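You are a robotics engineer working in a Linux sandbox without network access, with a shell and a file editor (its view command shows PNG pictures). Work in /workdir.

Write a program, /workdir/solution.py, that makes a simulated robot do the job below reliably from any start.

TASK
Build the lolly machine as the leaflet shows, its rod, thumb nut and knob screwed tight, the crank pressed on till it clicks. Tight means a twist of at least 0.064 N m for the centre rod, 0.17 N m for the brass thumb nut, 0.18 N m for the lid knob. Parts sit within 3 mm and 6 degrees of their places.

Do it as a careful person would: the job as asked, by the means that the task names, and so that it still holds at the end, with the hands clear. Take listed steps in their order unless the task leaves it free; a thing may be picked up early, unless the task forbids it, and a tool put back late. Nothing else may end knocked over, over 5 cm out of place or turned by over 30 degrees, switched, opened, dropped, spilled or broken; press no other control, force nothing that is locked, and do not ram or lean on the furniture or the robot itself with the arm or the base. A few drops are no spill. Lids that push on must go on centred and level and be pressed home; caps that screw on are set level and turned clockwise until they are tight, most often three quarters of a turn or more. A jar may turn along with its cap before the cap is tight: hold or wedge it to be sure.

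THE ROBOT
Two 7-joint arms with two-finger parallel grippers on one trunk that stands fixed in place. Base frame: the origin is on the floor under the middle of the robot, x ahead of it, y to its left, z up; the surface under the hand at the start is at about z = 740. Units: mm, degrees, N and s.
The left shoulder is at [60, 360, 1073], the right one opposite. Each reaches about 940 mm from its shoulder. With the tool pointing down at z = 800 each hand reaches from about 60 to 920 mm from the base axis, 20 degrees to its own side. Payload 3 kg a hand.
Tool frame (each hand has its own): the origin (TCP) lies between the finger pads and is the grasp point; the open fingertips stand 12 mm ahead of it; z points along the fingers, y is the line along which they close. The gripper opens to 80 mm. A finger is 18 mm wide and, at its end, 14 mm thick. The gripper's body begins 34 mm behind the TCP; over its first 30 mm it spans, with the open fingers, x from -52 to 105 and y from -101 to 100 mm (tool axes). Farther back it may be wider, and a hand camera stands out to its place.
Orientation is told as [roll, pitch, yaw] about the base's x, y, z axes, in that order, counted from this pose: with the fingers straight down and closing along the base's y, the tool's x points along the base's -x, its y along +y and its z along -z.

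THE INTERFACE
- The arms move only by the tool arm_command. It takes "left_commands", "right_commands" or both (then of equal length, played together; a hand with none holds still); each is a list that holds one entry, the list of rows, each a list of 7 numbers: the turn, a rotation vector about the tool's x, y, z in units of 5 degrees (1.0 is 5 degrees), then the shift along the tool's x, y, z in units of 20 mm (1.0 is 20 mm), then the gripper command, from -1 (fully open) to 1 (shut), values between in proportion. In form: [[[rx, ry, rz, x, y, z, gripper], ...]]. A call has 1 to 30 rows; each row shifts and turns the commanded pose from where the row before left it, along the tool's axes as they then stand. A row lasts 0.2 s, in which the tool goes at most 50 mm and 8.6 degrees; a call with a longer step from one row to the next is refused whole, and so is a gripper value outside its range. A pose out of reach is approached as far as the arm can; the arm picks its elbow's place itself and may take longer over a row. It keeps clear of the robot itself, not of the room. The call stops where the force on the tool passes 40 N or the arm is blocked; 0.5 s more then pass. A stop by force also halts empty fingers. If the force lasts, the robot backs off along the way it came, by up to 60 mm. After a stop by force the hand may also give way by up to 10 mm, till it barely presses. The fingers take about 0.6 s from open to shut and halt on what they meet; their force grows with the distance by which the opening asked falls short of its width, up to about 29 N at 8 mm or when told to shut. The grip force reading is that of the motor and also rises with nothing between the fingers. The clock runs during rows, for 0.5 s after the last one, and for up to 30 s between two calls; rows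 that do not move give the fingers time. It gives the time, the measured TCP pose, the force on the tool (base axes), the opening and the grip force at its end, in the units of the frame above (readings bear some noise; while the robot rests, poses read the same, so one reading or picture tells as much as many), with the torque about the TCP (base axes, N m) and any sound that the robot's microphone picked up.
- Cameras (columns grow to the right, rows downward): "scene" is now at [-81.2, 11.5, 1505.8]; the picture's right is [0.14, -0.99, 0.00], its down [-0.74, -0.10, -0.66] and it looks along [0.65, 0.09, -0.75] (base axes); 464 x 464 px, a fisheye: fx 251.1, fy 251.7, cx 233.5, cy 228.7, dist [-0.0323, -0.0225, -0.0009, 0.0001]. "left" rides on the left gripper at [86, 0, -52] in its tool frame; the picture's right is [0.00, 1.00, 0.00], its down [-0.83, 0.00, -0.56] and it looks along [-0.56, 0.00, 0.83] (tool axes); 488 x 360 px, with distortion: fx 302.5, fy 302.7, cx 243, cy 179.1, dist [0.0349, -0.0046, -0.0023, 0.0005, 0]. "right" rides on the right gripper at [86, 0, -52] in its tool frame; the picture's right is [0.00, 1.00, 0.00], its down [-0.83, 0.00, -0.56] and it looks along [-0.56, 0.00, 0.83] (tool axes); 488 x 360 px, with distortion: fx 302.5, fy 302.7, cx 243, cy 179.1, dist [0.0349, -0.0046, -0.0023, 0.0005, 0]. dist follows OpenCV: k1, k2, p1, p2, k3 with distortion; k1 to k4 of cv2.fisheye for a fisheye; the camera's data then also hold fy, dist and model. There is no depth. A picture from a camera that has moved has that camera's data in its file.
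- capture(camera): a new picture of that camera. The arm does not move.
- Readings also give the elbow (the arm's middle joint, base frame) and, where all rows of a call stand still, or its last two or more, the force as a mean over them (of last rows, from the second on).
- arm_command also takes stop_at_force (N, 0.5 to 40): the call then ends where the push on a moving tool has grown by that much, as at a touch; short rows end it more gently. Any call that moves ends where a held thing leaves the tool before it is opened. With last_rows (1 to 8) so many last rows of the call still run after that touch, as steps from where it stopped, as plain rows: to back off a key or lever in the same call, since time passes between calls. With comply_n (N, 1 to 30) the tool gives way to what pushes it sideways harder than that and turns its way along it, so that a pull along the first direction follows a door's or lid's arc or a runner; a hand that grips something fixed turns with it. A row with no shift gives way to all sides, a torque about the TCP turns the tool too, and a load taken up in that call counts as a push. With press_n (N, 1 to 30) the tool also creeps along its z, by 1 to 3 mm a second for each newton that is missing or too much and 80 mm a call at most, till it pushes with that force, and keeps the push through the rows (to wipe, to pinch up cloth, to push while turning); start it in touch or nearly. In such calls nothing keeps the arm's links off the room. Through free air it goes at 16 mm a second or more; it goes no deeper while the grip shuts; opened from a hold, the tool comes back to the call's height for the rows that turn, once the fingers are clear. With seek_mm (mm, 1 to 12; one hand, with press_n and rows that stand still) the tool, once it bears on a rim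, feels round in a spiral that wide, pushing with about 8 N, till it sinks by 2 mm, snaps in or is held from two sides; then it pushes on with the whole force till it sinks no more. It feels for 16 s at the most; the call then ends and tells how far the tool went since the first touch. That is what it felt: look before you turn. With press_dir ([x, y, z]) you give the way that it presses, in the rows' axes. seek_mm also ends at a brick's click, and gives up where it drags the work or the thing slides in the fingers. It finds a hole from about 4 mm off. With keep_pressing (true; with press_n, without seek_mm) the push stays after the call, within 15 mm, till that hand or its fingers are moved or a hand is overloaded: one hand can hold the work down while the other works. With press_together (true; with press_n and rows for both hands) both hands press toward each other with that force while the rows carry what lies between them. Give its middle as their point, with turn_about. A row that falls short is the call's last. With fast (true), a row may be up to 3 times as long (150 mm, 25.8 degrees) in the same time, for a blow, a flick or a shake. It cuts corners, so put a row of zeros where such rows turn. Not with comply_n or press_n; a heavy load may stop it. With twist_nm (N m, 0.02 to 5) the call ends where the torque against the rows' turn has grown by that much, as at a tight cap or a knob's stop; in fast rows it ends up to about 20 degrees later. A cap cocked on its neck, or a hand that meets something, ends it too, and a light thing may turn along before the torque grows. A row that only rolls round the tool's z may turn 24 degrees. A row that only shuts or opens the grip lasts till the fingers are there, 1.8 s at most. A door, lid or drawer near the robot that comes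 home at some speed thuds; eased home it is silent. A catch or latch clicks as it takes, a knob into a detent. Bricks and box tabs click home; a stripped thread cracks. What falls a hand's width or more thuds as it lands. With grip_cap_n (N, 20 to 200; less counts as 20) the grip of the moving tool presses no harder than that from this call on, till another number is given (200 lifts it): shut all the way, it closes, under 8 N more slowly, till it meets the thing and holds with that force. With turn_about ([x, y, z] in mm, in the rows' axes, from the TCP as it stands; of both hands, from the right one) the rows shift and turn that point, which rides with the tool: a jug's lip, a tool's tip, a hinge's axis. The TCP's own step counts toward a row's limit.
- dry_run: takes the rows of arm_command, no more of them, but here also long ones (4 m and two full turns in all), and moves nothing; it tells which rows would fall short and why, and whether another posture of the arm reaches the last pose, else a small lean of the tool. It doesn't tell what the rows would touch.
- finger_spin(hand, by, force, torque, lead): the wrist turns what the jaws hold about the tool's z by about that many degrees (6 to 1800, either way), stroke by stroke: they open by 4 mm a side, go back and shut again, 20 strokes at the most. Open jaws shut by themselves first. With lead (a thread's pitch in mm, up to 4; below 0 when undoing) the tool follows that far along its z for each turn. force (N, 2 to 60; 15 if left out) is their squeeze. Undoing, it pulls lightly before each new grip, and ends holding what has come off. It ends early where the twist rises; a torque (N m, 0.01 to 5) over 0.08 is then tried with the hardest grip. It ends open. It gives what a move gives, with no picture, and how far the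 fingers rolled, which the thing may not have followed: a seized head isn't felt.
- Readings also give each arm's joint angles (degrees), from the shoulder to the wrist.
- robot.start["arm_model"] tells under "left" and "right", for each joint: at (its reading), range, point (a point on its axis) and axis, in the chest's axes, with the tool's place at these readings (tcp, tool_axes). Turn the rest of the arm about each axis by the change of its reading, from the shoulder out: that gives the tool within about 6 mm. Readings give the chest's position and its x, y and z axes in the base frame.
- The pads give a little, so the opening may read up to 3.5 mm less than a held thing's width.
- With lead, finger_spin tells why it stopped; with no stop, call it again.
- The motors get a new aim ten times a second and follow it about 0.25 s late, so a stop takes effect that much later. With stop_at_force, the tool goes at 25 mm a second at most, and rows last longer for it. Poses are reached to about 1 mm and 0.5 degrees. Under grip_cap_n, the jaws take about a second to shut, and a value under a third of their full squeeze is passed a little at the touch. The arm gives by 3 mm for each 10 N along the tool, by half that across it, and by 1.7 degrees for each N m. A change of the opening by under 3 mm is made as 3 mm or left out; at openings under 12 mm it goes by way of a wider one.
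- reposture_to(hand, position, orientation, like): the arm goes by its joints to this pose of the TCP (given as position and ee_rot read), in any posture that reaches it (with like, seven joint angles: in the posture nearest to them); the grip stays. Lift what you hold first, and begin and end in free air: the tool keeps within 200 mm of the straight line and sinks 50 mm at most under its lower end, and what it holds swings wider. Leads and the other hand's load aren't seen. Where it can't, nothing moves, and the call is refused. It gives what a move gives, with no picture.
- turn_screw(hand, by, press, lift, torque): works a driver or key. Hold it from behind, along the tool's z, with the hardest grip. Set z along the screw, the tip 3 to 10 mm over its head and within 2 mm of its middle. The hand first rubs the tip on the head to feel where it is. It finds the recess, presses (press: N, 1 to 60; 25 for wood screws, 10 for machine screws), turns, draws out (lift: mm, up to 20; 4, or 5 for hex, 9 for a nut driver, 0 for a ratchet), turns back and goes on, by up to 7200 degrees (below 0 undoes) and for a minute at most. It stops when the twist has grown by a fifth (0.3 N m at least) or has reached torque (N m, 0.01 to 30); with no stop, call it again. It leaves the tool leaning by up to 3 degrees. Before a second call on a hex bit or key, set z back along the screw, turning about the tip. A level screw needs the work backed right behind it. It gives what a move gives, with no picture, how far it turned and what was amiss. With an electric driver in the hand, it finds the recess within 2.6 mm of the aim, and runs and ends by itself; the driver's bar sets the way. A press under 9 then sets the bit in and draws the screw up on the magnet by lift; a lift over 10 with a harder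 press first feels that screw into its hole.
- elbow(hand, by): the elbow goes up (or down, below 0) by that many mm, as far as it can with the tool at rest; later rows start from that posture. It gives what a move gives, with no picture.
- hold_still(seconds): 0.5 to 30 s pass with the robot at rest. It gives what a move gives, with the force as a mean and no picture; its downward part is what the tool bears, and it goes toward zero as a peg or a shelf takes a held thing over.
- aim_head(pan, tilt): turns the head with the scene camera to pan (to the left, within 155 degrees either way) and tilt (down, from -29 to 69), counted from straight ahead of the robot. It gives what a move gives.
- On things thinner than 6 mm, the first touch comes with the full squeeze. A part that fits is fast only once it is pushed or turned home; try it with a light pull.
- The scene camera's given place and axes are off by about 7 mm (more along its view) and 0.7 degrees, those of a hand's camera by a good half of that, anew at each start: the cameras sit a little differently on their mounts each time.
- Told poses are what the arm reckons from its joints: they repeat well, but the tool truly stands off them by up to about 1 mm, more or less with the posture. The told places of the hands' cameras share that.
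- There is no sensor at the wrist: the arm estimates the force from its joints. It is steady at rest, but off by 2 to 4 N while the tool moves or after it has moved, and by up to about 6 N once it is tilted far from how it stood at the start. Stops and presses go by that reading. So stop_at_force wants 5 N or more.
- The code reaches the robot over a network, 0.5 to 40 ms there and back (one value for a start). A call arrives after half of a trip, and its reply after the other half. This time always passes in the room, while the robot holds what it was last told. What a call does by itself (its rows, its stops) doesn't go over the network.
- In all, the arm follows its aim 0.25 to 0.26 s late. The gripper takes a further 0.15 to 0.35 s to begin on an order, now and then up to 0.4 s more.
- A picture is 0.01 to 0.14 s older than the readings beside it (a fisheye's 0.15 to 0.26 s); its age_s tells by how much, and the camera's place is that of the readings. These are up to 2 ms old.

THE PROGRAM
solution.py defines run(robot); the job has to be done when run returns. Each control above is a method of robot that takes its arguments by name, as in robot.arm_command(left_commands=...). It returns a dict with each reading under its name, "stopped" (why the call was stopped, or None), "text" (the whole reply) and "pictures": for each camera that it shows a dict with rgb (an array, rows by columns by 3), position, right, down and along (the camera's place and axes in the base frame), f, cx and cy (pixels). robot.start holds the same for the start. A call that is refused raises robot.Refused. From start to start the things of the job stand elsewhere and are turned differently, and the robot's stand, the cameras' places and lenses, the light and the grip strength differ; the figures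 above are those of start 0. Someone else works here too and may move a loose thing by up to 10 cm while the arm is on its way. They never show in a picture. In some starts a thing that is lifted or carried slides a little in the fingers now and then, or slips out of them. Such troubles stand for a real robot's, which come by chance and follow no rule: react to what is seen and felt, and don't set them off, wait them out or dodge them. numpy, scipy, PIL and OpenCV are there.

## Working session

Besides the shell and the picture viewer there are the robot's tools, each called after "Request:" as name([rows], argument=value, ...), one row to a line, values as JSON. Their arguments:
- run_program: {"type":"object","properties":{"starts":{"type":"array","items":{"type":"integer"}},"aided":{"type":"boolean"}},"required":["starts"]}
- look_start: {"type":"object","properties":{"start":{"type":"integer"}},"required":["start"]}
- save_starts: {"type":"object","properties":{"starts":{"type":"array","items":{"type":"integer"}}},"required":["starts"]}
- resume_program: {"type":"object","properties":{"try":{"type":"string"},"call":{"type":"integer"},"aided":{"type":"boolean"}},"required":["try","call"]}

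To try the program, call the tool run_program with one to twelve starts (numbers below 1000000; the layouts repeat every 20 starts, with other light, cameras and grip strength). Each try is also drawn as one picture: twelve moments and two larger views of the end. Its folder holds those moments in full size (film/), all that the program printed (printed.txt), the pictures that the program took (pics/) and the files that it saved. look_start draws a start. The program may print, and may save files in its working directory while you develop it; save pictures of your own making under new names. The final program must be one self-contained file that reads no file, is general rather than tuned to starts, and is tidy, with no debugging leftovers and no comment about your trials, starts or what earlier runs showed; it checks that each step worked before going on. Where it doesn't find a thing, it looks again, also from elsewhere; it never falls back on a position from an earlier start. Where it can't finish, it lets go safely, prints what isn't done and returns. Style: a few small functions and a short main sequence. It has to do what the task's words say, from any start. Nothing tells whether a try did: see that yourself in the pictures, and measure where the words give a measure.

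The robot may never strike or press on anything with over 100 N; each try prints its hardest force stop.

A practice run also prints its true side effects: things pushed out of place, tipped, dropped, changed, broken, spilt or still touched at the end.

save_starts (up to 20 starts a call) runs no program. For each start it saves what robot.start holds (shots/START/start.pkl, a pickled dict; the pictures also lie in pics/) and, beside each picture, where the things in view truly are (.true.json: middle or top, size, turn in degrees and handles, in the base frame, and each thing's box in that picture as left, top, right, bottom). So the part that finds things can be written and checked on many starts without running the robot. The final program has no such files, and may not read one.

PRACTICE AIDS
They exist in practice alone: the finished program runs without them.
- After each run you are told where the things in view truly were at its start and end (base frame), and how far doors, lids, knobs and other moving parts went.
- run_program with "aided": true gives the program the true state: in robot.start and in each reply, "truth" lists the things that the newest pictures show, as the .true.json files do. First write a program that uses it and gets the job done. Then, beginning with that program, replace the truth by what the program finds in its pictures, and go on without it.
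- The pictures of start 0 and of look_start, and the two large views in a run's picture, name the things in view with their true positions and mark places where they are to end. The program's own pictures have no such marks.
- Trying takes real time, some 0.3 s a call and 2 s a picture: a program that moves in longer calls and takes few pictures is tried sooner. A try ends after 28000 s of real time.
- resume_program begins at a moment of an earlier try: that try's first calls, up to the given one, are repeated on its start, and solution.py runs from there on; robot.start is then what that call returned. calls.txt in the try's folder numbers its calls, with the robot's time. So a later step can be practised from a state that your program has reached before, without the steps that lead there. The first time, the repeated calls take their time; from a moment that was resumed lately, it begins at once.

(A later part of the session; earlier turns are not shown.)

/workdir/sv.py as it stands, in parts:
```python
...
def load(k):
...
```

```bash
cd /workdir && cat src/f_hand.py src/g_bench.py
```

```text
# ---------------------------------------------------------------- moving a hand

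class Trouble(Exception):
    """A step did not go as it should."""


class Slip(Trouble):
    """A part has left the fingers."""

    def __init__(self, name, pose):
        super().__init__(f'the {name} slipped out of the fingers')
        self.name, self.pose = name, pose


class Hand(Arm):
    """One arm with its gripper and camera, and its latest readings."""

    def __init__(self, robot, side):
        super().__init__(side, robot.start)
        self.robot, self.side = robot, side
        self.read(robot.start)
        self.opening, self.load, self.held, self.origin, self.taken_at = 80, None, None, None, None
        picture = robot.start['pictures'][side]
        camera = shift(*picture['position'])
        camera[:3, :3] = Rotation.from_matrix(np.transpose([picture[k] for k in ('right', 'down', 'along')])).as_matrix()
        self.mount = inv(self.pose) @ camera

    def read(self, reply):
        position, angles, self.joints, self.force, self.torque, self.width = (
            np.array(reply[f'{self.side}_{key}'], float)
            for key in ('position', 'ee_rot', 'joint angles', 'contact_force', 'wrist_torque', 'width'))
        self.pose = shift(*position) @ turn(z=angles[2]) @ turn(y=angles[1]) @ turn(x=angles[0]) @ DOWN
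        self.text, self.stopped = reply['text'], reply['stopped']

    def call(self, control, **arguments):
        try:
            self.read(getattr(self.robot, control)(**arguments))
        except self.robot.Refused as refusal:
            raise Trouble(f'the robot refused a move: {refusal}') from refusal
        if self.load and (self.width < 1 or 'left the tool' in self.text):
            name, self.load = self.load, None
            raise Slip(name, self.pose @ self.held)

    def play(self, steps, **options):
        """Plays steps (three shifts and three turns each, in the tool's axes) until the robot stops them."""
        rows = [[*map(float, (*step[3:] / 5, *step[:3] / 20, 1 - self.opening / 40))] for step in steps]
        for first in range(0, len(rows), 30):
            self.call('arm_command', **{f'{self.side}_commands': [rows[first:first + 30]]}, **options)
            if self.stopped:
                break
        return self.stopped

    def move(self, *poses, speed=240.0, **options):
        """Goes through the poses, easing in and out, at up to `speed` mm a second. Tells why it stopped, if it did."""
        path = [self.pose, *poses]
        legs = np.linalg.norm([as_six(inv(a) @ b).reshape(2, 3) for a, b in itertools.pairwise(path)], axis=2)
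        marks = np.r_[0, np.cumsum((legs / (speed / 5, min(speed / 12, 8.3))).max(1) + 1e-4)]
        count = np.arange(1, int(marks[-1] + min(marks[-1], speed / 100) + 1) + 1)
        pace = np.minimum(np.minimum(count, count[::-1]), 1 + speed / 100)
        stations = between(path, marks, np.r_[0, np.cumsum(pace)] * marks[-1] / pace.sum())
        return self.play([as_six(inv(a) @ b) for a, b in itertools.pairwise(stations)], **options)

    def stay(self, rows=2, **options):
        return self.play(np.zeros((rows, 6)), **options)

    def miss(self, pose):
        """How far the tool is from a pose, in mm and degrees."""
        return np.linalg.norm(as_six(inv(self.pose) @ pose))

    def reach(self, *poses, speed=240.0):
        """Goes through free air."""
        if self.move(*poses, speed=speed) or self.miss(poses[-1]) > 8 and (self.stay(4) or self.miss(poses[-1]) > 12):
            debug('held up', '', None, None, as_six(inv(self.pose) @ poses[-1]), self.joints)
            raise Trouble(f'the {self.side} hand was held up: {self.stopped or "out of reach"}')

    def settle(self, pose, speed=100.0):
        """Goes through free air and takes out what is left of the error."""
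        for _ in range(4):
            self.reach(pose, speed=speed)
            if self.miss(pose) < 0.4:
                break

    def grip(self, opening):
        self.opening = opening
        self.stay(1)

    def drifted(self):
        """Whether the elbow has wandered far from the place that plans assume for it."""
        elbows = self.links(np.array([self.joints, self.postures([self.pose])[0][0]]))[:, 2] @ (*self.pivots[3], 1)
        return np.linalg.norm(elbows[0] - elbows[1]) > 110

    def load_spheres(self):
        if not self.load:
            return []
        return [(*point, 4) for point in carry(self.held, SHAPES[self.load].spread_points)]

    def bulk(self):
        return self.spheres(self.joints[None], self.width, self.load_spheres())[0]

    def fingers(self):
        return [turn(z=angle) @ shift(y=self.width / 2) for angle in (0, 180)]

    def look(self):
        self.stay(1)
        picture = self.robot.capture(camera=self.side)['pictures'][self.side]
        return View(picture, self.pose @ self.mount, [(FINGER, self.pose @ finger) for finger in self.fingers()])

    def route(self, goal, height):
        """Poses and postures on the way across at a height, from over the hand to over the goal; None if out of reach."""
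        rise, fall = (np.linspace(pose, shift(z=max(height - pose[2, 3], 0)) @ pose, 5) for pose in (self.pose, goal))
        rising, rise_slack = self.postures(rise, self.joints)
        falling, fall_slack = self.postures(fall, self.postures([goal])[0][0])
        joints = np.linspace(rising[-1], falling[-1], 26)
        poses = self.links(joints)[:, -1] @ self.tool
        poses[:, 2, 3] = np.linspace(rise[-1, 2, 3], fall[-1, 2, 3], 26)
        poses[[0, -1]] = rise[-1], fall[-1]
        return (poses, self.postures(poses, joints)[0]) if min(*rise_slack[1:], *fall_slack) > -5 else None


# ---------------------------------------------------------------- the bench

def prisms(name, pose):
    """The room that a thing takes, as prisms: (pose of the top, half sizes, rounding)."""
    if name in BOXES:
        return [(pose @ shift(x, y, top) @ turn(*slope), (a, b), 0) for x, y, a, b, top, *slope in BOXES[name]]
    points, middle = carry(pose, SHAPES[name].points), carry(pose, SHAPES[name].middle)[:2]
    radii, top = np.linalg.norm(points[:, :2] - middle, axis=1), points[:, 2].max()
    steps = itertools.pairwise((0, 14, 27, np.inf) if name == 'globe' else (0, np.inf))
    return [(shift(*middle, top - upper), (0, 0), radii[points[:, 2] > top - lower - 2].max()) for upper, lower in steps]


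def gap_to(spheres, obstacles):
    """The least gap of each set of spheres to the prisms."""
    gap = np.full(len(spheres), 999.0)
    for pose, half, rounding in obstacles:
        local = carry(inv(pose), spheres[..., :3])
        aside = np.maximum(np.linalg.norm(np.maximum(abs(local[..., :2]) - half, 0), axis=-1) - rounding, 0)
        gap = np.minimum(gap, (np.hypot(aside, np.maximum(local[..., 2], 0)) - spheres[..., 3]).min(1))
    return gap


def gap_between(spheres, others):
    """The least gap of each set of spheres to one other set."""
    distance = np.linalg.norm(spheres[:, :, None, :3] - others[:, :3], axis=-1)
    return (distance - spheres[:, :, None, 3] - others[:, 3]).min((1, 2))


class Bench:
    """What is known of the things on the table, and the two hands that work among them."""

    def __init__(self, robot):
        self.hands = [Hand(robot, side) for side in ('left', 'right')]
        self.places, self.built, self.failed_grips, self.area, self.touched = {}, [], [], None, None
        self.loose = {'crank', *THREADS}

    def other(self, hand):
        return self.hands[hand is self.hands[0]]

    def machine(self):
        body = self.places['body']
        return {'body': body, **{name: body @ SEATS[name] for name in self.built}}

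    def to_fit(self):
        return [name for name in SEATS if name not in self.built]

    def supposing(self, gone=(), built=(), **places):
        """A copy to plan with, in which some things are gone, fitted or in other places."""
        trial = copy.copy(self)
        trial.built = [*self.built, *built]
        trial.places = {name: pose for name, pose in (self.places | places).items() if name not in (*gone, *built)}
        return trial

    def things(self, ignore=()):
        things = {**self.places, **(self.machine() if 'body' in self.places else {})}
        return {name: pose for name, pose in things.items() if name not in ignore}

    def shapes(self, ignore=()):
        return [(SHAPES[name], pose) for name, pose in self.things(ignore).items()]

    def obstacles(self, ignore=()):
        shoulders = [(shift(*hand.pivots[0]), (0, 0), 110) for hand in self.hands if 'shoulders' not in ignore]
        return shoulders + [prism for name, pose in self.things(ignore).items() for prism in prisms(name, pose)]

    def rate(self, hand, poses, opening, ignore=(), beside=None):
        """How much room, in mm or degrees, the arm has at each tool pose and on its way down to it."""
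        poses = np.array(poses)
        joints, slack = hand.postures(poses)
        spheres = hand.spheres(joints, opening)
        apart = gap_between(spheres, self.other(hand).rest_bulk) - 70 if beside is None else gap_between(spheres, beside)
        slack = np.minimum(slack, hand.postures(shift(z=130) @ poses, joints)[1])
        obstacles = self.obstacles(ignore)
        forearm = 4 * (gap_to(spheres[:, -6:], obstacles) - 6)  # unlike the hand, it cannot feel its way
        return np.min([np.where(slack > -2, slack, -99), 12 + abs(joints[:, 5]), apart, gap_to(spheres, obstacles), forearm], 0)

    def way(self, hand, goal):
        """A hand's route to a goal at the lowest height that clears everything; None if none does."""
        options, other = [(4, None)], self.other(hand).bulk()
        for height in np.arange(max(min(hand.pose[2, 3], goal[2, 3]), TABLE + 140), TABLE + 520, 30):
            route = hand.route(goal, height)
            if route:
                spheres = hand.spheres(route[1], hand.width, hand.load_spheres())
                apart = gap_between(spheres, other)
                apart = apart.min() + max(26 - max(min(apart[[0, -1]]), 10), 0)
                options.append((min(gap_to(spheres, self.obstacles()).min(), apart, 25), route))
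                if options[-1][0] == 25:
                    break
        if options[-1][0] < 25: debug('tight travel', hand.side, None, None, max(option[0] for option in options))
        return max(options, key=lambda option: option[0])[1]

    def lowered(self, hand, poses, joints, goal):
        """A route that rises only where something is in the way: a load is carried low, where a fall does little harm."""
        spheres = hand.spheres(joints, hand.width, hand.load_spheres())
        obstacles = [*self.obstacles(['shoulders']), (shift(z=TABLE + 5), (2000, 2000), 0)]
        heights = poses[:, 2, 3] - sum(5 * (gap_to(spheres - (0, 0, drop, 0), obstacles) > 25) for drop in range(5, 500, 5))
        heights[[0, -1]] = np.maximum(heights[[0, -1]], (hand.pose[2, 3], goal[2, 3]))
        apart = abs(np.arange(len(poses)) - np.arange(len(poses))[:, None])
        heights = (heights - 60 * np.maximum(apart - 1, 0)).max(1)
        return [shift(z=height - pose[2, 3]) @ pose for height, pose in zip(heights, poses)]

    def travel(self, hand, goal, opening=None):
        """Takes a hand to a pose; the jaws move on the way down."""
        route = self.way(hand, goal)
        if route is None:
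            raise Trouble(f'the {hand.side} hand finds no clear way')
        if hand.load:
            hand.reach(*self.lowered(hand, *route, goal), speed=80 if hand.load == 'body' else 180)
        else:
            hand.reach(*route[0])
        hand.opening = hand.opening if opening is None else opening
        hand.reach(goal, speed=140)

    def park(self, hand):
        """Takes a hand out of the way, and there brings its elbow back up if that has drifted."""
        if hand.miss(hand.rest) > 20:
            self.travel(hand, hand.rest)
        if hand.drifted():
            debug('drift', hand.side, None, None, hand.joints)
            with contextlib.suppress(Trouble):
                hand.call('reposture_to', hand=hand.side, position=hand.rest[:3, 3].tolist(),
                          orientation=[0, 0, float(yaw_of(hand.rest @ DOWN))], like=hand.rest_joints.tolist())
            debug('drift', hand.side, None, None, hand.joints)

    def make_way(self, hand):
        """Readies an empty hand for work, with the other one parked unless that holds something."""
        if not self.other(hand).load:
            self.park(self.other(hand))
            if hand.drifted():
                self.park(hand)

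    def look_at(self, point, distance, yaws=range(0, 360, 30), tilt=0):
        """A picture of a point, from as near to the given distance as a free hand has room for."""
        options = []
        for hand, extra, lean in itertools.product([hand for hand in self.hands if not hand.load], (0, 40, 80, 160), (0, 25)):
            back = shift(*-carry(hand.mount, (0, 0, distance + extra)))
            poses = [tool(*point, yaw, max(tilt - lean, -40)) @ back for yaw in yaws]
            beside = self.other(hand).bulk() if self.other(hand).load else None
            for pose, room in zip(poses, self.rate(hand, poses, 80, beside=beside)):
                options.append((min(room, 22) - extra / 20 - lean / 4 - hand.miss(pose) / 200, hand, pose))
        for _, hand, pose in sorted([option for option in options if option[0] > -10], key=lambda option: -option[0]):
            self.make_way(hand)
            if self.way(hand, pose):
                self.travel(hand, pose, 80)
                return hand.look()
        raise Trouble('no camera can be brought to look there')

    def free(self, name, poses):
        """The gap to the other things at each of a thing's poses on the table; below 0 outside the area in use."""
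        corners = carry(poses[0], SHAPES[name].hull)[:, :2]
        corners = corners[np.pad(ConvexHull(corners).vertices, (0, 1), 'wrap')]
        along = np.r_[0, np.cumsum(np.linalg.norm(np.diff(corners, axis=0), axis=1))]
        rim = [(*(np.interp(mark, along, column) for column in corners.T), TABLE) for mark in np.arange(0, along[-1], 10)]
        spheres = moved_spheres(poses @ inv(poses[0]), np.pad(rim, ((0, 0), (0, 1))))
        outside = (spheres[..., :2] @ self.area[:, :2].T + self.area[:, 2]).max((1, 2))
        return np.where(outside > 5, -1, gap_to(spheres, self.obstacles([name])))


# ---------------------------------------------------------------- finding things
```

```bash
cd /workdir && wc -l runs/055_start276/calls.txt runs/055_start282/calls.txt && ls runs/055_start276/pics | wc -l && ls runs/055_start282/pics | wc -l && tail -5 runs/055_start276/calls.txt | cut -c1-250; ls runs/055_start276/pics | tail -6; cat show.py | head -40; cat scene.py
```

```text
  819 runs/055_start276/calls.txt
 1972 runs/055_start282/calls.txt
 2791 total
274
688
815 1362.2 s arm_command
816 1362.9 s arm_command
817 1362.9 s capture
818 1367.0 s arm_command
819 1367.7 s arm_command
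860_right.json
860_right.png
864_right.json
864_right.png
872_right.json
872_right.png
# usage: show.py run cols scale d001 d002:z ...   (:z = zoom on items, :r = raw)
from dimfit import *
def dbg(run,tag):
    d=pickle.load(open(glob.glob('/workdir/runs/%s*/dbg/d%03d.pkl'%(run,int(tag)))[0],'rb'))
    return View(d['pic'],d['camera'],[(FINGER if n=='finger' else SHAPES[n],p) for n,p in d['blockers']]),d
if __name__=='__main__':
    ims=[]; sc=float(sys.argv[3])
    for a in sys.argv[4:]:
        t,_,m=a.partition(':'); run=sys.argv[1]
        if '/' in t: run,t=t.split('/')
        v,d=dbg(run,t); items=[(SHAPES[n],p) for n,p in d['items'] or [] if n in SHAPES]
        if m=='r' or not items: im=cv2.resize((255*(v.rgb[::-1,::-1,::-1]/255.)**.7).astype(np.uint8),None,fx=sc,fy=sc,interpolation=cv2.INTER_CUBIC)
        else: im=overlay(v,items,size=int(400*sc)) if m=='z' else overlay(v,items,sc,999)
        cv2.putText(im,a+' '+d['what'],(3,im.shape[0]-5),0,0.45,(0,255,255),1); ims.append(im)
    montage(ims,int(sys.argv[2]),'/workdir/tmp/m.png')
import sys,glob,cv2,numpy as np
ims=[]
for a in sys.argv[1:]:
    r,n=a.split('/'); im=cv2.imread(glob.glob('/workdir/runs/%s*/pics/%s_scene.png'%(r,n))[0])[110:350,110:370]
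    ims.append(cv2.resize(im,None,fx=2,fy=2,interpolation=cv2.INTER_CUBIC))
cv2.imwrite('/workdir/tmp/m.png',np.hstack(ims))
```

```bash
cd /workdir && cat runs/055_start276/pics/872_right.json; python3 - <<'E'
import glob,json,os
for run in ('055_start276',):
    fs=sorted(glob.glob(f'runs/{run}/pics/*.json'),key=lambda f:int(os.path.basename(f).split('_')[0]))
    for f in fs[-62:]:
        d=json.load(open(f)); print(os.path.basename(f)[:-5],[round(x) for x in d['position']],[round(x,2) for x in d['along']])
E
cat tools.py | head -30
```

```text
{"position": [427.3, -123.0, 1028.8], "right": [-0.1749, 0.9845, -0.0049], "down": [0.8136, 0.1474, 0.5624], "along": [0.5545, 0.0944, -0.8269], "f": 302.5, "cx": 243.0, "cy": 179.1, "fy": 302.7, "dist": [0.0349, -0.0046, -0.0023, 0.0005, 0], "model": "radial", "age_s": 0.05}537_left [348, -32, 929] [0.1, 0.16, -0.98]
542_left [348, -32, 889] [0.09, 0.16, -0.98]
550_left [349, -33, 864] [0.09, 0.17, -0.98]
556_left [628, -97, 1164] [0.17, 0.09, -0.98]
567_left [628, -98, 1083] [0.16, 0.1, -0.98]
582_left [673, 27, 1084] [-0.24, -0.5, -0.83]
588_left [607, 352, 921] [0.0, 0.18, -0.98]
592_left [608, 352, 883] [-0.0, 0.19, -0.98]
600_left [608, 353, 858] [-0.0, 0.18, -0.98]
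606_left [628, -98, 1158] [0.17, 0.09, -0.98]
618_left [628, -97, 1078] [0.16, 0.09, -0.98]
634_left [690, -10, 1069] [-0.37, -0.43, -0.83]
639_left [404, -191, 928] [0.19, 0.0, -0.98]
643_left [404, -190, 888] [0.18, 0.0, -0.98]
649_left [403, -190, 863] [0.19, -0.0, -0.98]
655_left [613, -69, 1165] [0.16, 0.09, -0.98]
672_left [691, -7, 1078] [-0.36, -0.43, -0.83]
679_right [740, -277, 1005] [0.0, 0.1, -1.0]
683_right [740, -277, 965] [0.0, 0.1, -1.0]
691_right [740, -277, 940] [0.0, 0.1, -1.0]
697_right [428, -122, 1030] [0.55, 0.1, -0.83]
701_right [638, -211, 1111] [0.21, -0.12, -0.97]
705_right [748, -144, 950] [0.19, -0.73, -0.65]
709_right [672, -257, 994] [0.49, -0.28, -0.83]
714_right [749, -513, 950] [0.2, 0.73, -0.66]
718_right [429, -122, 1029] [0.56, 0.1, -0.83]
722_right [428, -121, 1029] [0.56, 0.09, -0.83]
726_right [849, -414, 1110] [-0.12, 0.22, -0.97]
730_right [749, -146, 949] [0.2, -0.74, -0.65]
734_right [675, -260, 993] [0.49, -0.29, -0.82]
739_right [751, -516, 950] [0.19, 0.73, -0.65]
743_right [427, -122, 1030] [0.56, 0.09, -0.83]
747_right [427, -122, 1030] [0.56, 0.09, -0.83]
751_right [850, -413, 1110] [-0.13, 0.21, -0.97]
755_right [750, -146, 951] [0.2, -0.73, -0.65]
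759_right [677, -260, 994] [0.49, -0.28, -0.82]
763_right [754, -515, 949] [0.19, 0.73, -0.66]
768_right [427, -122, 1030] [0.55, 0.1, -0.83]
772_right [427, -122, 1028] [0.56, 0.09, -0.83]
776_right [849, -413, 1110] [-0.12, 0.21, -0.97]
780_right [751, -145, 950] [0.2, -0.74, -0.65]
784_right [677, -260, 994] [0.49, -0.29, -0.83]
788_right [753, -515, 949] [0.19, 0.73, -0.66]
792_right [427, -122, 1030] [0.55, 0.09, -0.83]
796_right [428, -122, 1029] [0.55, 0.09, -0.83]
801_right [849, -412, 1111] [-0.12, 0.21, -0.97]
805_right [749, -146, 950] [0.2, -0.73, -0.65]
809_right [674, -260, 994] [0.48, -0.28, -0.83]
813_right [751, -515, 950] [0.2, 0.73, -0.66]
817_right [427, -122, 1029] [0.55, 0.1, -0.83]
821_right [428, -122, 1029] [0.55, 0.09, -0.83]
825_right [849, -412, 1110] [-0.12, 0.21, -0.97]
829_right [749, -145, 949] [0.2, -0.73, -0.65]
834_right [676, -259, 994] [0.48, -0.28, -0.83]
838_right [752, -514, 949] [0.19, 0.73, -0.66]
844_right [427, -122, 1030] [0.56, 0.1, -0.82]
848_right [428, -122, 1028] [0.56, 0.1, -0.82]
852_right [848, -412, 1111] [-0.12, 0.21, -0.97]
856_right [750, -146, 951] [0.2, -0.73, -0.65]
860_right [677, -260, 994] [0.49, -0.29, -0.82]
864_right [752, -515, 950] [0.2, 0.73, -0.65]
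872_right [427, -123, 1029] [0.55, 0.09, -0.83]
import cv2, numpy as np, sys, json, glob, os
def montage(files, cols, out, scale=1.0, crop=None, labels=True):
    ims=[]
    for f in files:
        im=cv2.imread(f) if isinstance(f,str) else f
        if crop: im=im[crop[1]:crop[3],crop[0]:crop[2]]
        im=cv2.resize(im,None,fx=scale,fy=scale,interpolation=cv2.INTER_CUBIC if scale>1 else cv2.INTER_AREA)
        if labels and isinstance(f,str): cv2.putText(im,os.path.basename(f)[:-4],(3,12),0,0.4,(0,255,255),1)
        ims.append(im)
    h=max(i.shape[0] for i in ims); w=max(i.shape[1] for i in ims)
    rows=(len(ims)+cols-1)//cols
    M=np.zeros((rows*h,cols*w,3),np.uint8)
    for k,i in enumerate(ims):
        M[k//cols*h:k//cols*h+i.shape[0],k%cols*w:k%cols*w+i.shape[1]]=i
    cv2.imwrite(out,M)
if __name__=='__main__':
    cols=int(sys.argv[1]); scale=float(sys.argv[2]); montage(sys.argv[4:],cols,sys.argv[3],scale)
```

```bash
cd /workdir && P=runs/055_start276/pics; python3 tools.py 3 0.85 tmp/m.png $P/679_right.png $P/683_right.png $P/691_right.png $P/701_right.png $P/705_right.png $P/709_right.png $P/714_right.png $P/726_right.png $P/730_right.png
```

```text
(no output)
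```

View /workdir/tmp/m.png

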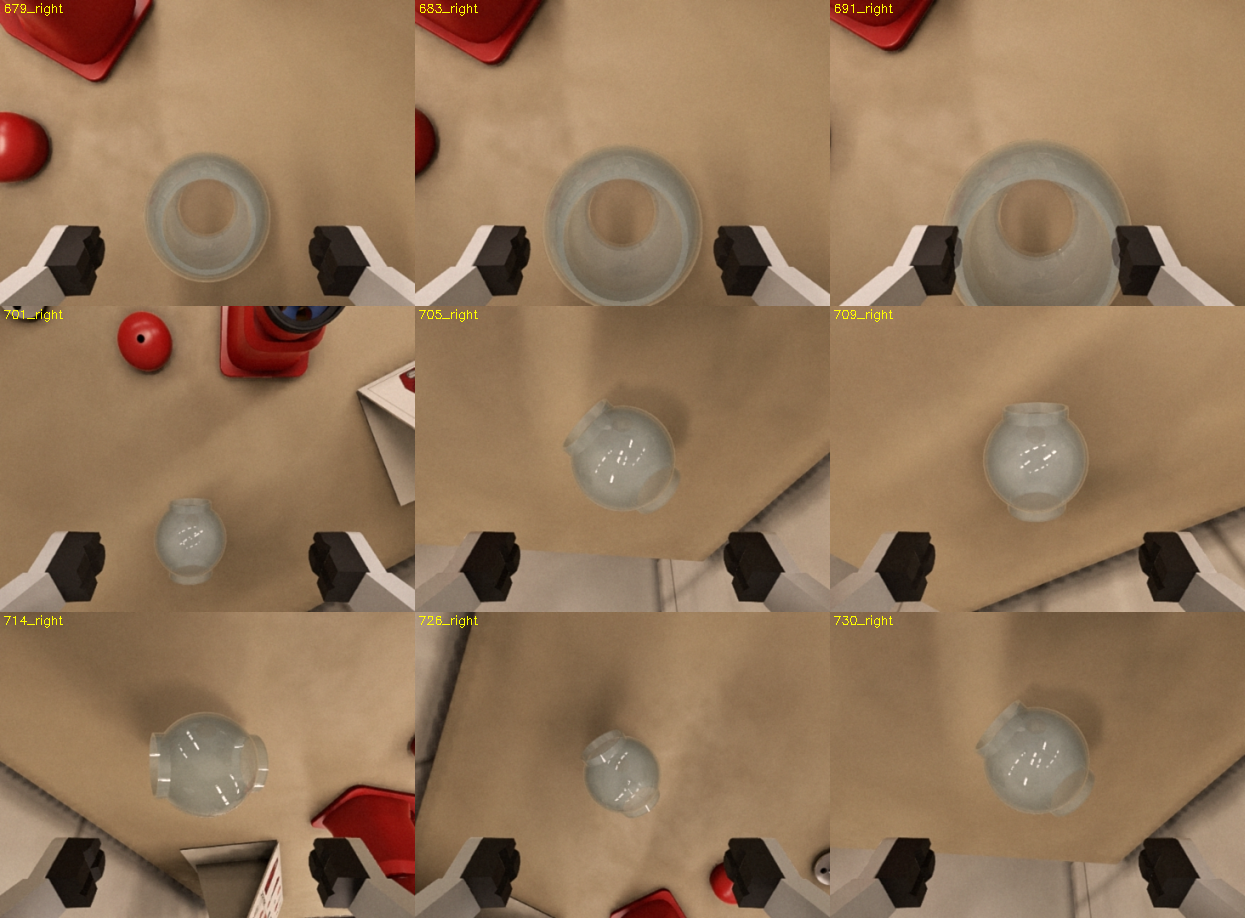

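```bash
cd /workdir && cat off.py && cat tmp/y1.py && cat src/c_parts.py
```

```text
import glob,pickle,time,sys,types
exec(''.join(open(f).read() for f in sorted(glob.glob('/workdir/src/[a-y]_*.py'))))
np.set_printoptions(suppress=True,linewidth=200,precision=1)
from tools import montage
import dimfit as _d
true_pose,survey_data,NAMES=_d.true_pose,_d.survey,_d.NAMES
LAY=pickle.load(open('/workdir/tmp/layouts.pkl','rb'))
def debug(*a): pass
def mkbench(k):
    r=types.SimpleNamespace(start=pickle.load(open('/workdir/shots/%d/start.pkl'%k,'rb')))
    b=Bench(r); b.places={n:true_pose(t) for n,t in LAY[k].items()}; return b
def state(run,tag):
    S=pickle.load(open(glob.glob('/workdir/runs/%s*/%s.pkl'%(run,tag))[0],'rb')); b=Bench(types.SimpleNamespace(start=S['start'])); b.__dict__.update(S['bench'])
    for h,d in zip(b.hands,S['hands']): h.__dict__.update(d); put(h,tool(330, 600 * h.outward, TABLE + 300, 20 * h.outward))
    return b
def put(h,p): h.pose=p; h.joints=h.postures([p])[0][0]
def dv(run,n):
    d=pickle.load(open(glob.glob('/workdir/runs/%s*/dbg/d%03d.pkl'%(run,n))[0],'rb'))
    d['view']=View(d['pic'],d['camera'],[(FINGER,p) for s,p in d['blockers'] if s=='finger']); return d
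import re,os
def entries(pat,what):
    for f in sorted(glob.glob('/workdir/runs/%s*/log.txt'%pat)):
        run=f.split('/')[-2]
        for l in open(f):
            m=re.match(r'\[(\d+) \d+s\] (%s) (\w*) d(\d+)'%what,l)
            if m: yield run,m.group(2),m.group(3),int(m.group(4)),l
def draw(v,name,pose,zoom=4):
    im=cv2.resize(v.rgb[...,::-1],None,fx=zoom,fy=zoom,interpolation=cv2.INTER_CUBIC)
    px=v.edge_points(SHAPES[name],inv(v.camera)@pose)[1]
    for p in px: cv2.circle(im,tuple(((p+.5)*zoom).astype(int)),1,(0,255,0),-1)
    c=((v.project(centre(name,pose)))*zoom).astype(int); r=int(SHAPES[name].radius*302/np.linalg.norm(v.camera[:3,3]-centre(name,pose))*zoom*1.1)
    return cv2.resize(cv2.getRectSubPix(im,(2*r,2*r),tuple(c.astype(float))),(260,260),interpolation=cv2.INTER_AREA)
def fullbench(k):
    b=mkbench(k); b.places['coin']=b.places['holder']@SLOTS['coin']; b.places['rod']=b.places['holder']@SLOTS['rod']
    b.area=ConvexHull(np.concatenate([carry(p,s.hull)[:,:2] for s,p in b.shapes()])).equations; return b
def plot(b,title='',red=(),extra=()):
    im=np.full((330,480,3),255,np.uint8); px=lambda P:((np.asarray(P)[...,:2]-(600,0))[...,[1,0]]*-.42+(240,165)).astype(int)
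    for m,P in [*extra,*b.things().items()]:
        col=(0,0,255) if m in red else (200,200,200) if any(P is e[1] for e in extra) else (90,90,90)
        for x in px(carry(P,SHAPES[m].points)): cv2.circle(im,tuple(map(int,x)),0,col)
        if m not in b.built: cv2.putText(im,m[:3],tuple(map(int,px(centre(m,P))+(8,0))),0,.35,(200,80,0))
    cv2.putText(im,title,(2,325),0,.45,(255,0,0)); im[-1]=im[:,-1]=0; return im
def sheet(ims,cols):
    while len(ims)%cols: ims.append(ims[0]*0)
    cv2.imwrite('/workdir/tmp/m.png',np.vstack([np.hstack(ims[i:i+cols]) for i in range(0,len(ims),cols)]))
def randbench(seed):
    "layout seed%20 with the loose parts and the body put down anew"
    b=fullbench(seed%20); rng=np.random.default_rng(seed)
    if seed<20: return b
    loose={n:b.places.pop(n) for n in ['body',*SEATS] if n not in SLOTS}; area=b.area
    pool={n:[true_pose(LAY[k][n]) for k in range(20)] for n in loose}
    for n,p in loose.items():
        for _ in range(500):
            q=pool[n][rng.integers(20)]; c=q[:2,3]+rng.normal(0,40,2)
            P=shift(*c)@turn(z=rng.uniform(0,360))@shift(*-p[:2,3])@p
            b.area=np.array([(0,0,-1.)])
            if b.free(n,P[None])[0]>17 and 360<c[0]<830: break
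        b.places[n]=P
    b.area=ConvexHull(np.concatenate([carry(p,s.hull)[:,:2] for s,p in b.shapes()])).equations; return b
def survey_views(run):
    import json
    h=mkbench(0).hands[0]; views=[]
    for f in [f for f in sorted(glob.glob('/workdir/runs/%s/pics/[0-9][0-9][0-9]_*t.png'%run)) if '/000_' not in f][:10]:
        p=json.load(open(f[:-3]+'json')); p['rgb']=cv2.imread(f)[...,::-1].copy(); c=shift(*p['position'])
        c[:3,:3]=Rotation.from_matrix(np.transpose([p[k] for k in ('right','down','along')])).as_matrix()
        views.append(View(p,c,[(FINGER,c@inv(h.mount)@x) for x in h.fingers()]))
    return views
exec(open('off.py').read())
import os
runs=sorted(d.split('/')[-1] for d in glob.glob('runs/05[02]_*') if os.path.exists(d+'/knob.pkl')); order=['body',*SEATS]
def dropped(k):
    rng=np.random.default_rng(k); i=1+k%14; n=order[i]; run=runs[rng.integers(len(runs))]
    b=state(run,order[i-1]); a=centre(n,b.places[n])[:2]; c=centre(n,b.places['body']@SEATS[n])[:2]; L=leans_of(n); area=b.area; b.area=np.array([(0,0,-1.)])
    while True:
        lean=L[0] if rng.random()<0.55 and n not in SLOTS else L[rng.integers(1,min(len(L),4))]
        P=on_table(*(a+rng.random()*(c-a)+rng.normal(0,35,2)),rng.uniform(0,360))@lean
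        if b.free(n,P[None])[0]>0.5: break
    b.area=area; b.places[n]=P; return b,n,run
if 'KS' in os.environ:
  for k in eval(os.environ['KS']):
    b,n,run=dropped(k); P=b.places[n]; out=[]; t=time.time()
    def take(b,n,p): out.append('move %s %d/%d'%(n,p.take,p.put)+' MK'*int(p.grip.makeshift)); b.moving=n
    def view_machine(b,n): pass
    def set_down(b,h,g): b.places[b.moving]=g
    def make_sure(b,n,c,l):
        P=b.places[n]; up=comes_to_rest(n,P[2,:3]); R=np.eye(4); R[:3,:3]=Rotation.align_vectors([UP],[P[:3,:3]@up])[0].as_matrix()@P[:3,:3]
        Q=shift(*centre(n,P)[:2])@shift(*-carry(R,SHAPES[n].middle)[:2])@R; note(b,n,shift(z=TABLE-carry(Q,SHAPES[n].hull)[:,2].min())@Q); return True
    try: make_ready(b,n); out.append('ok %d'%plan_fitting(b,n).take)
    except Trouble as e: out.append('FAIL '+str(e)[-12:])
    print(k,n,P[2,:3].round(1),'axis %d'%np.hypot(*(centre(n,P)-b.places['body'][:3,3])[:2]),'%.0fs'%(time.time()-t),'; '.join(out),flush=True)
# ---------------------------------------------------------------- the kit
# Each part has its own frame as it sits in the machine: z up from its underside, the front toward -y.

def ring(*profile):
    return lathe(*profile, profile[0])


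def forward(solid, height=0.0):
    """Lays a solid of revolution so that its axis points to the front."""
    return carry(shift(z=height) @ turn(x=90), solid)


def body_solids():
    half = [(23, -111), (28, -109), (32.3, -105), (57.3, -50.5), (57.3, 47.5), (54.3, 54.5), (47.3, 57.5)]
    foot = np.array(half + [(-x, y) for x, y in half[::-1]])
    rail = np.array([(29.8, -59.2), (29.8, -50.5), (25.8, -50.5), (25.8, -56.3), (21, -56.3), (21, -59.2)])
    return [loft((foot, 0), (foot, 7.7)),
            loft((squircle(51), 7.7), (squircle(43.2), 24.5), (squircle(39.8), 93), (squircle(33), 105)),
            box(-29.8, 29.8, -50.5, -38, 7.7, 81.8), box(-29.8, 29.8, -59.2, -50.5, 7.7, 26.5),
            *mirrored(loft((rail, 26.5), (rail, 81.8))),
            carry(shift(y=-86.3), ring((17.3, 7.7), (19.8, 7.7), (19.8, 13.4), (17.3, 13.4))),
            lathe((2.9, 105), (2.9, 116.4), (0, 116.4), sides=16)]


def globe_profile():
    angles = np.linspace(-1, 1, 13) * np.arccos(0.6)
    return [(30, 0), *zip(50 * np.cos(angles), 50 + 50 * np.sin(angles)), (30, 100), (27.1, 100), (27.1, 91)]


def holder_solids():
    slot = [box(-29.8, 29.8, 5, 12.8, 7, 28), *mirrored(box(25.9, 29.8, -4.5, 5, 7, 28))]
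    return [box(-120, 70, -24.8, 24.8, 0, 7.3), box(70, 120, -30, 30, 0, 35),
            *(solid + (x, 0, 0) for x in (-80, 10) for solid in slot)]


SHAPES = {
    'leaflet': Shape(loft((rectangle(-210, 210, -96, 96), 0), (rectangle(-210, 210, 50, 60), 265)), spacing=8),
    'holder': Shape(*holder_solids(), spacing=4),
    'body': Shape(*body_solids()),
    'dish': Shape(lathe((0, 0), (16, 0), (17, 10), (21, 17.4), (20, 17.4), (16, 10), (14.7, 1.9), (0, 1.9))),
    'chute': Shape(box(-25, 25, -2.3, 2.3, 0, 28), box(-13.9, 13.9, -19.5, -2.3, 22, 24),
                   *mirrored(box(11, 13.9, -19.5, -2.3, 5.6, 22)), rounding=0.5),
    'coin': Shape(box(-25, 25, -2.5, 2.5, 0, 46),
                  forward(lathe((14, 2.5), (14, 13.5), (4, 13.5), (4, 20.9), (0, 20.9)), 18), rounding=0.5),
    'crank': Shape(box(-19.4, 19.4, -22, -10.4, -4.5, 4.5),
                   forward(lathe((4, 10.4), (4, 0), (8.1, 0), (8.1, 10.4), (0, 10.4))), rounding=1.6),
    'rod': Shape(lathe((0, 0), (6, 0), (6, 126), (3.7, 126), (3.7, 184), (0, 184), sides=20)),
    'bowl': Shape(ring((6.6, 0), (32.4, 0), (32.4, 32.5), (29, 32.5), (29, 4), (6.6, 4))),
    'rotor': Shape(ring((6.6, 0), (27.4, 0), (27.4, 10), (10.9, 10), (10.9, 20), (6.6, 20))),
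    'guard': Shape(ring((6.6, 0), (27.4, 0), (27.4, 2.6), (10.9, 2.6), (10.9, 16.8), (6.6, 16.8))),
    'seat': Shape(ring((25.3, 0), (28.5, 0), (28.5, 5.5), (34, 5.5), (34, 15.5), (30.7, 15.5), (30.7, 9.2), (25.3, 9.2)), dark=True),
    'globe': Shape(lathe(*globe_profile())),
    'plate': Shape(ring((4.8, 0), (25.5, 0), (25.5, 6.2), (29.9, 6.2), (29.9, 8.9), (10.9, 8.9), (10.9, 16.9), (4.8, 16.9))),
    'nut': Shape(ring((4.2, 0), (11.7, 0), (11.7, 14.2), (4.2, 14.2))),
    'lid': Shape(ring((4.8, 0), (34, 0), (34, 11), (33.2, 16.5), (31, 21.3), (25, 26.2), (15, 30.1), (4.8, 32.2))),
    'knob': Shape(lathe((0, 0), (9.6, 0), (9.6, 6), (13.9, 6), (13.9, 18.9), (11.8, 21), (0, 21)), spacing=1, dark=True),
}
BARE, RED, BLUE, YELLOW, BLACK, WOOD, GREY, UNSEEN = range(8)
COLOURS = dict.fromkeys(SHAPES, GREY) | {'holder': WOOD, 'body': RED, 'bowl': RED, 'lid': RED, 'guard': BLUE, 'coin': YELLOW,
                                         'rotor': YELLOW, 'nut': YELLOW, 'seat': BLACK, 'knob': BLACK}
FINGER = Shape(box(-9.3, 9.6, -0.2, 15.5, -6.8, 10.5),
               loft(*[(rectangle(-11.5, 11.5, 10, 29), z) for z in (-37, -22)], (rectangle(-9.5, 9.5, 7, 17), -6)), spacing=20)


def pad_edges(width):
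    """The straight edges of both finger pads, in the tool frame."""
    lines = np.array([((9, 1.5, 9.4), (9, 8, 9.4)), ((9, 9.35, 8.4), (9, 9.43, -4.6)),
                      ((7.5, 7.97, -6.13), (-6, 7.97, -6.13)), ((-7.56, 1.5, -6.13), (-7.56, 7, -6.13))]) + (0, width / 2, 0)
    return Wire(*lines, *lines * (1, -1, 1))


SEATS = {'dish': shift(0, -86.3, 7.7), 'chute': shift(0, -53.3, 26.2), 'coin': shift(0, -53.3, 54.1),
         'crank': shift(0, -66.8, 71.7), 'rod': shift(z=105), 'bowl': shift(z=105), 'rotor': shift(z=109),
         'guard': shift(z=129), 'seat': shift(z=132.8), 'globe': shift(z=141.9), 'plate': shift(z=235.8),
         'nut': shift(z=252.8), 'lid': shift(z=239.8), 'knob': shift(z=272)}
SLOTS = {'coin': shift(10, 2.2, 7.6) @ turn(x=2), 'rod': shift(95, 0, 6)}
REVERSIBLE = ('crank', 'globe', 'nut')
KEYED = ('leaflet', 'holder', 'body', 'chute', 'coin', 'crank')

# The tool's pose in the part's frame, the width between the pads, how much wider they come down, how their shutting
# turns the part, and whether the grip is only for want of room for a better one.
Grip = collections.namedtuple('Grip', 'pose width play skew makeshift', defaults=[12, np.eye(4), False])

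# How a part may be held to fit it. At the globe seat the inner finger has to come down over the ledge, not beside it.
GRIPS = {
    'dish': [Grip(tool(z=19, yaw=90, tilt=-22), 42)],
    'chute': [Grip(tool(0, 0, *pose), 50) for pose in ((27, 90, 0), (27, 90, 14), (28.5, -90, 20))],
    'coin': [Grip(tool(z=46.5), 5), *(Grip(tool(0, 0, 42, yaw, tilt), 50) for yaw, tilt in ((90, 20), (-90, 0)))],
    'crank': [Grip(tool(0, -16.5, 0, yaw, tilt) @ shift(z=-9), 40) for yaw, tilt in ((90, 0), (-90, 20))],
    'rod': [Grip(tool(z=166), 7.5)],
    'bowl': [Grip(tool(0, y, 28, tilt=45) @ shift(z=-5), 3.5) for y in (-30.2, 30.2)],
    'rotor': [Grip(tool(z=24, tilt=45) @ shift(z=-3), 22)],
    'guard': [Grip(tool(z=17, tilt=45) @ shift(z=-3), 22)],
    'seat': [Grip(tool(0, y, 22.7, tilt=45) @ shift(z=-3), 3, 6) for y in (-32.2, 32.2)],
    'globe': [Grip(tool(z=102, tilt=tilt) @ shift(z=-3), 60) for tilt in (40, -40)],
    'plate': [Grip(tool(z=z, tilt=tilt), 22) for z, tilt in ((22.5, 0), (24.5, -25), (24.5, 25))],
    'nut': [Grip(tool(z=14.5), 23)],
    'lid': [Grip(tool(z=z, tilt=tilt), 68) for z, tilt in ((15, 0), (16.5, -15), (16.5, 15))],
    'knob': [Grip(tool(z=17), 28)],
}


@functools.cache
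def machine_shape(*parts):
    return Shape(*SHAPES['body'].solids, *(carry(SEATS[name], solid) for name in parts for solid in SHAPES[name].solids))


# The room that the larger things take, as boxes (x, y, half width, half depth, top, its slope) in their frames.
BOXES = {'body': [(0, -4, 58, 62, 8), (0, -76, 48, 10, 8), (0, -98, 38, 13, 14), (0, 0, 45, 45, 117), (0, -52, 30, 8, 82)],
         'holder': [(0, 0, 120, 25, 8), (95, 0, 25, 30, 35), (-80, 4, 30, 9, 28), (10, 4, 30, 9, 28)],
         'leaflet': [(0, -30, 214, 156, 135, 61), (0, 73, 214, 27, 268)]}
```

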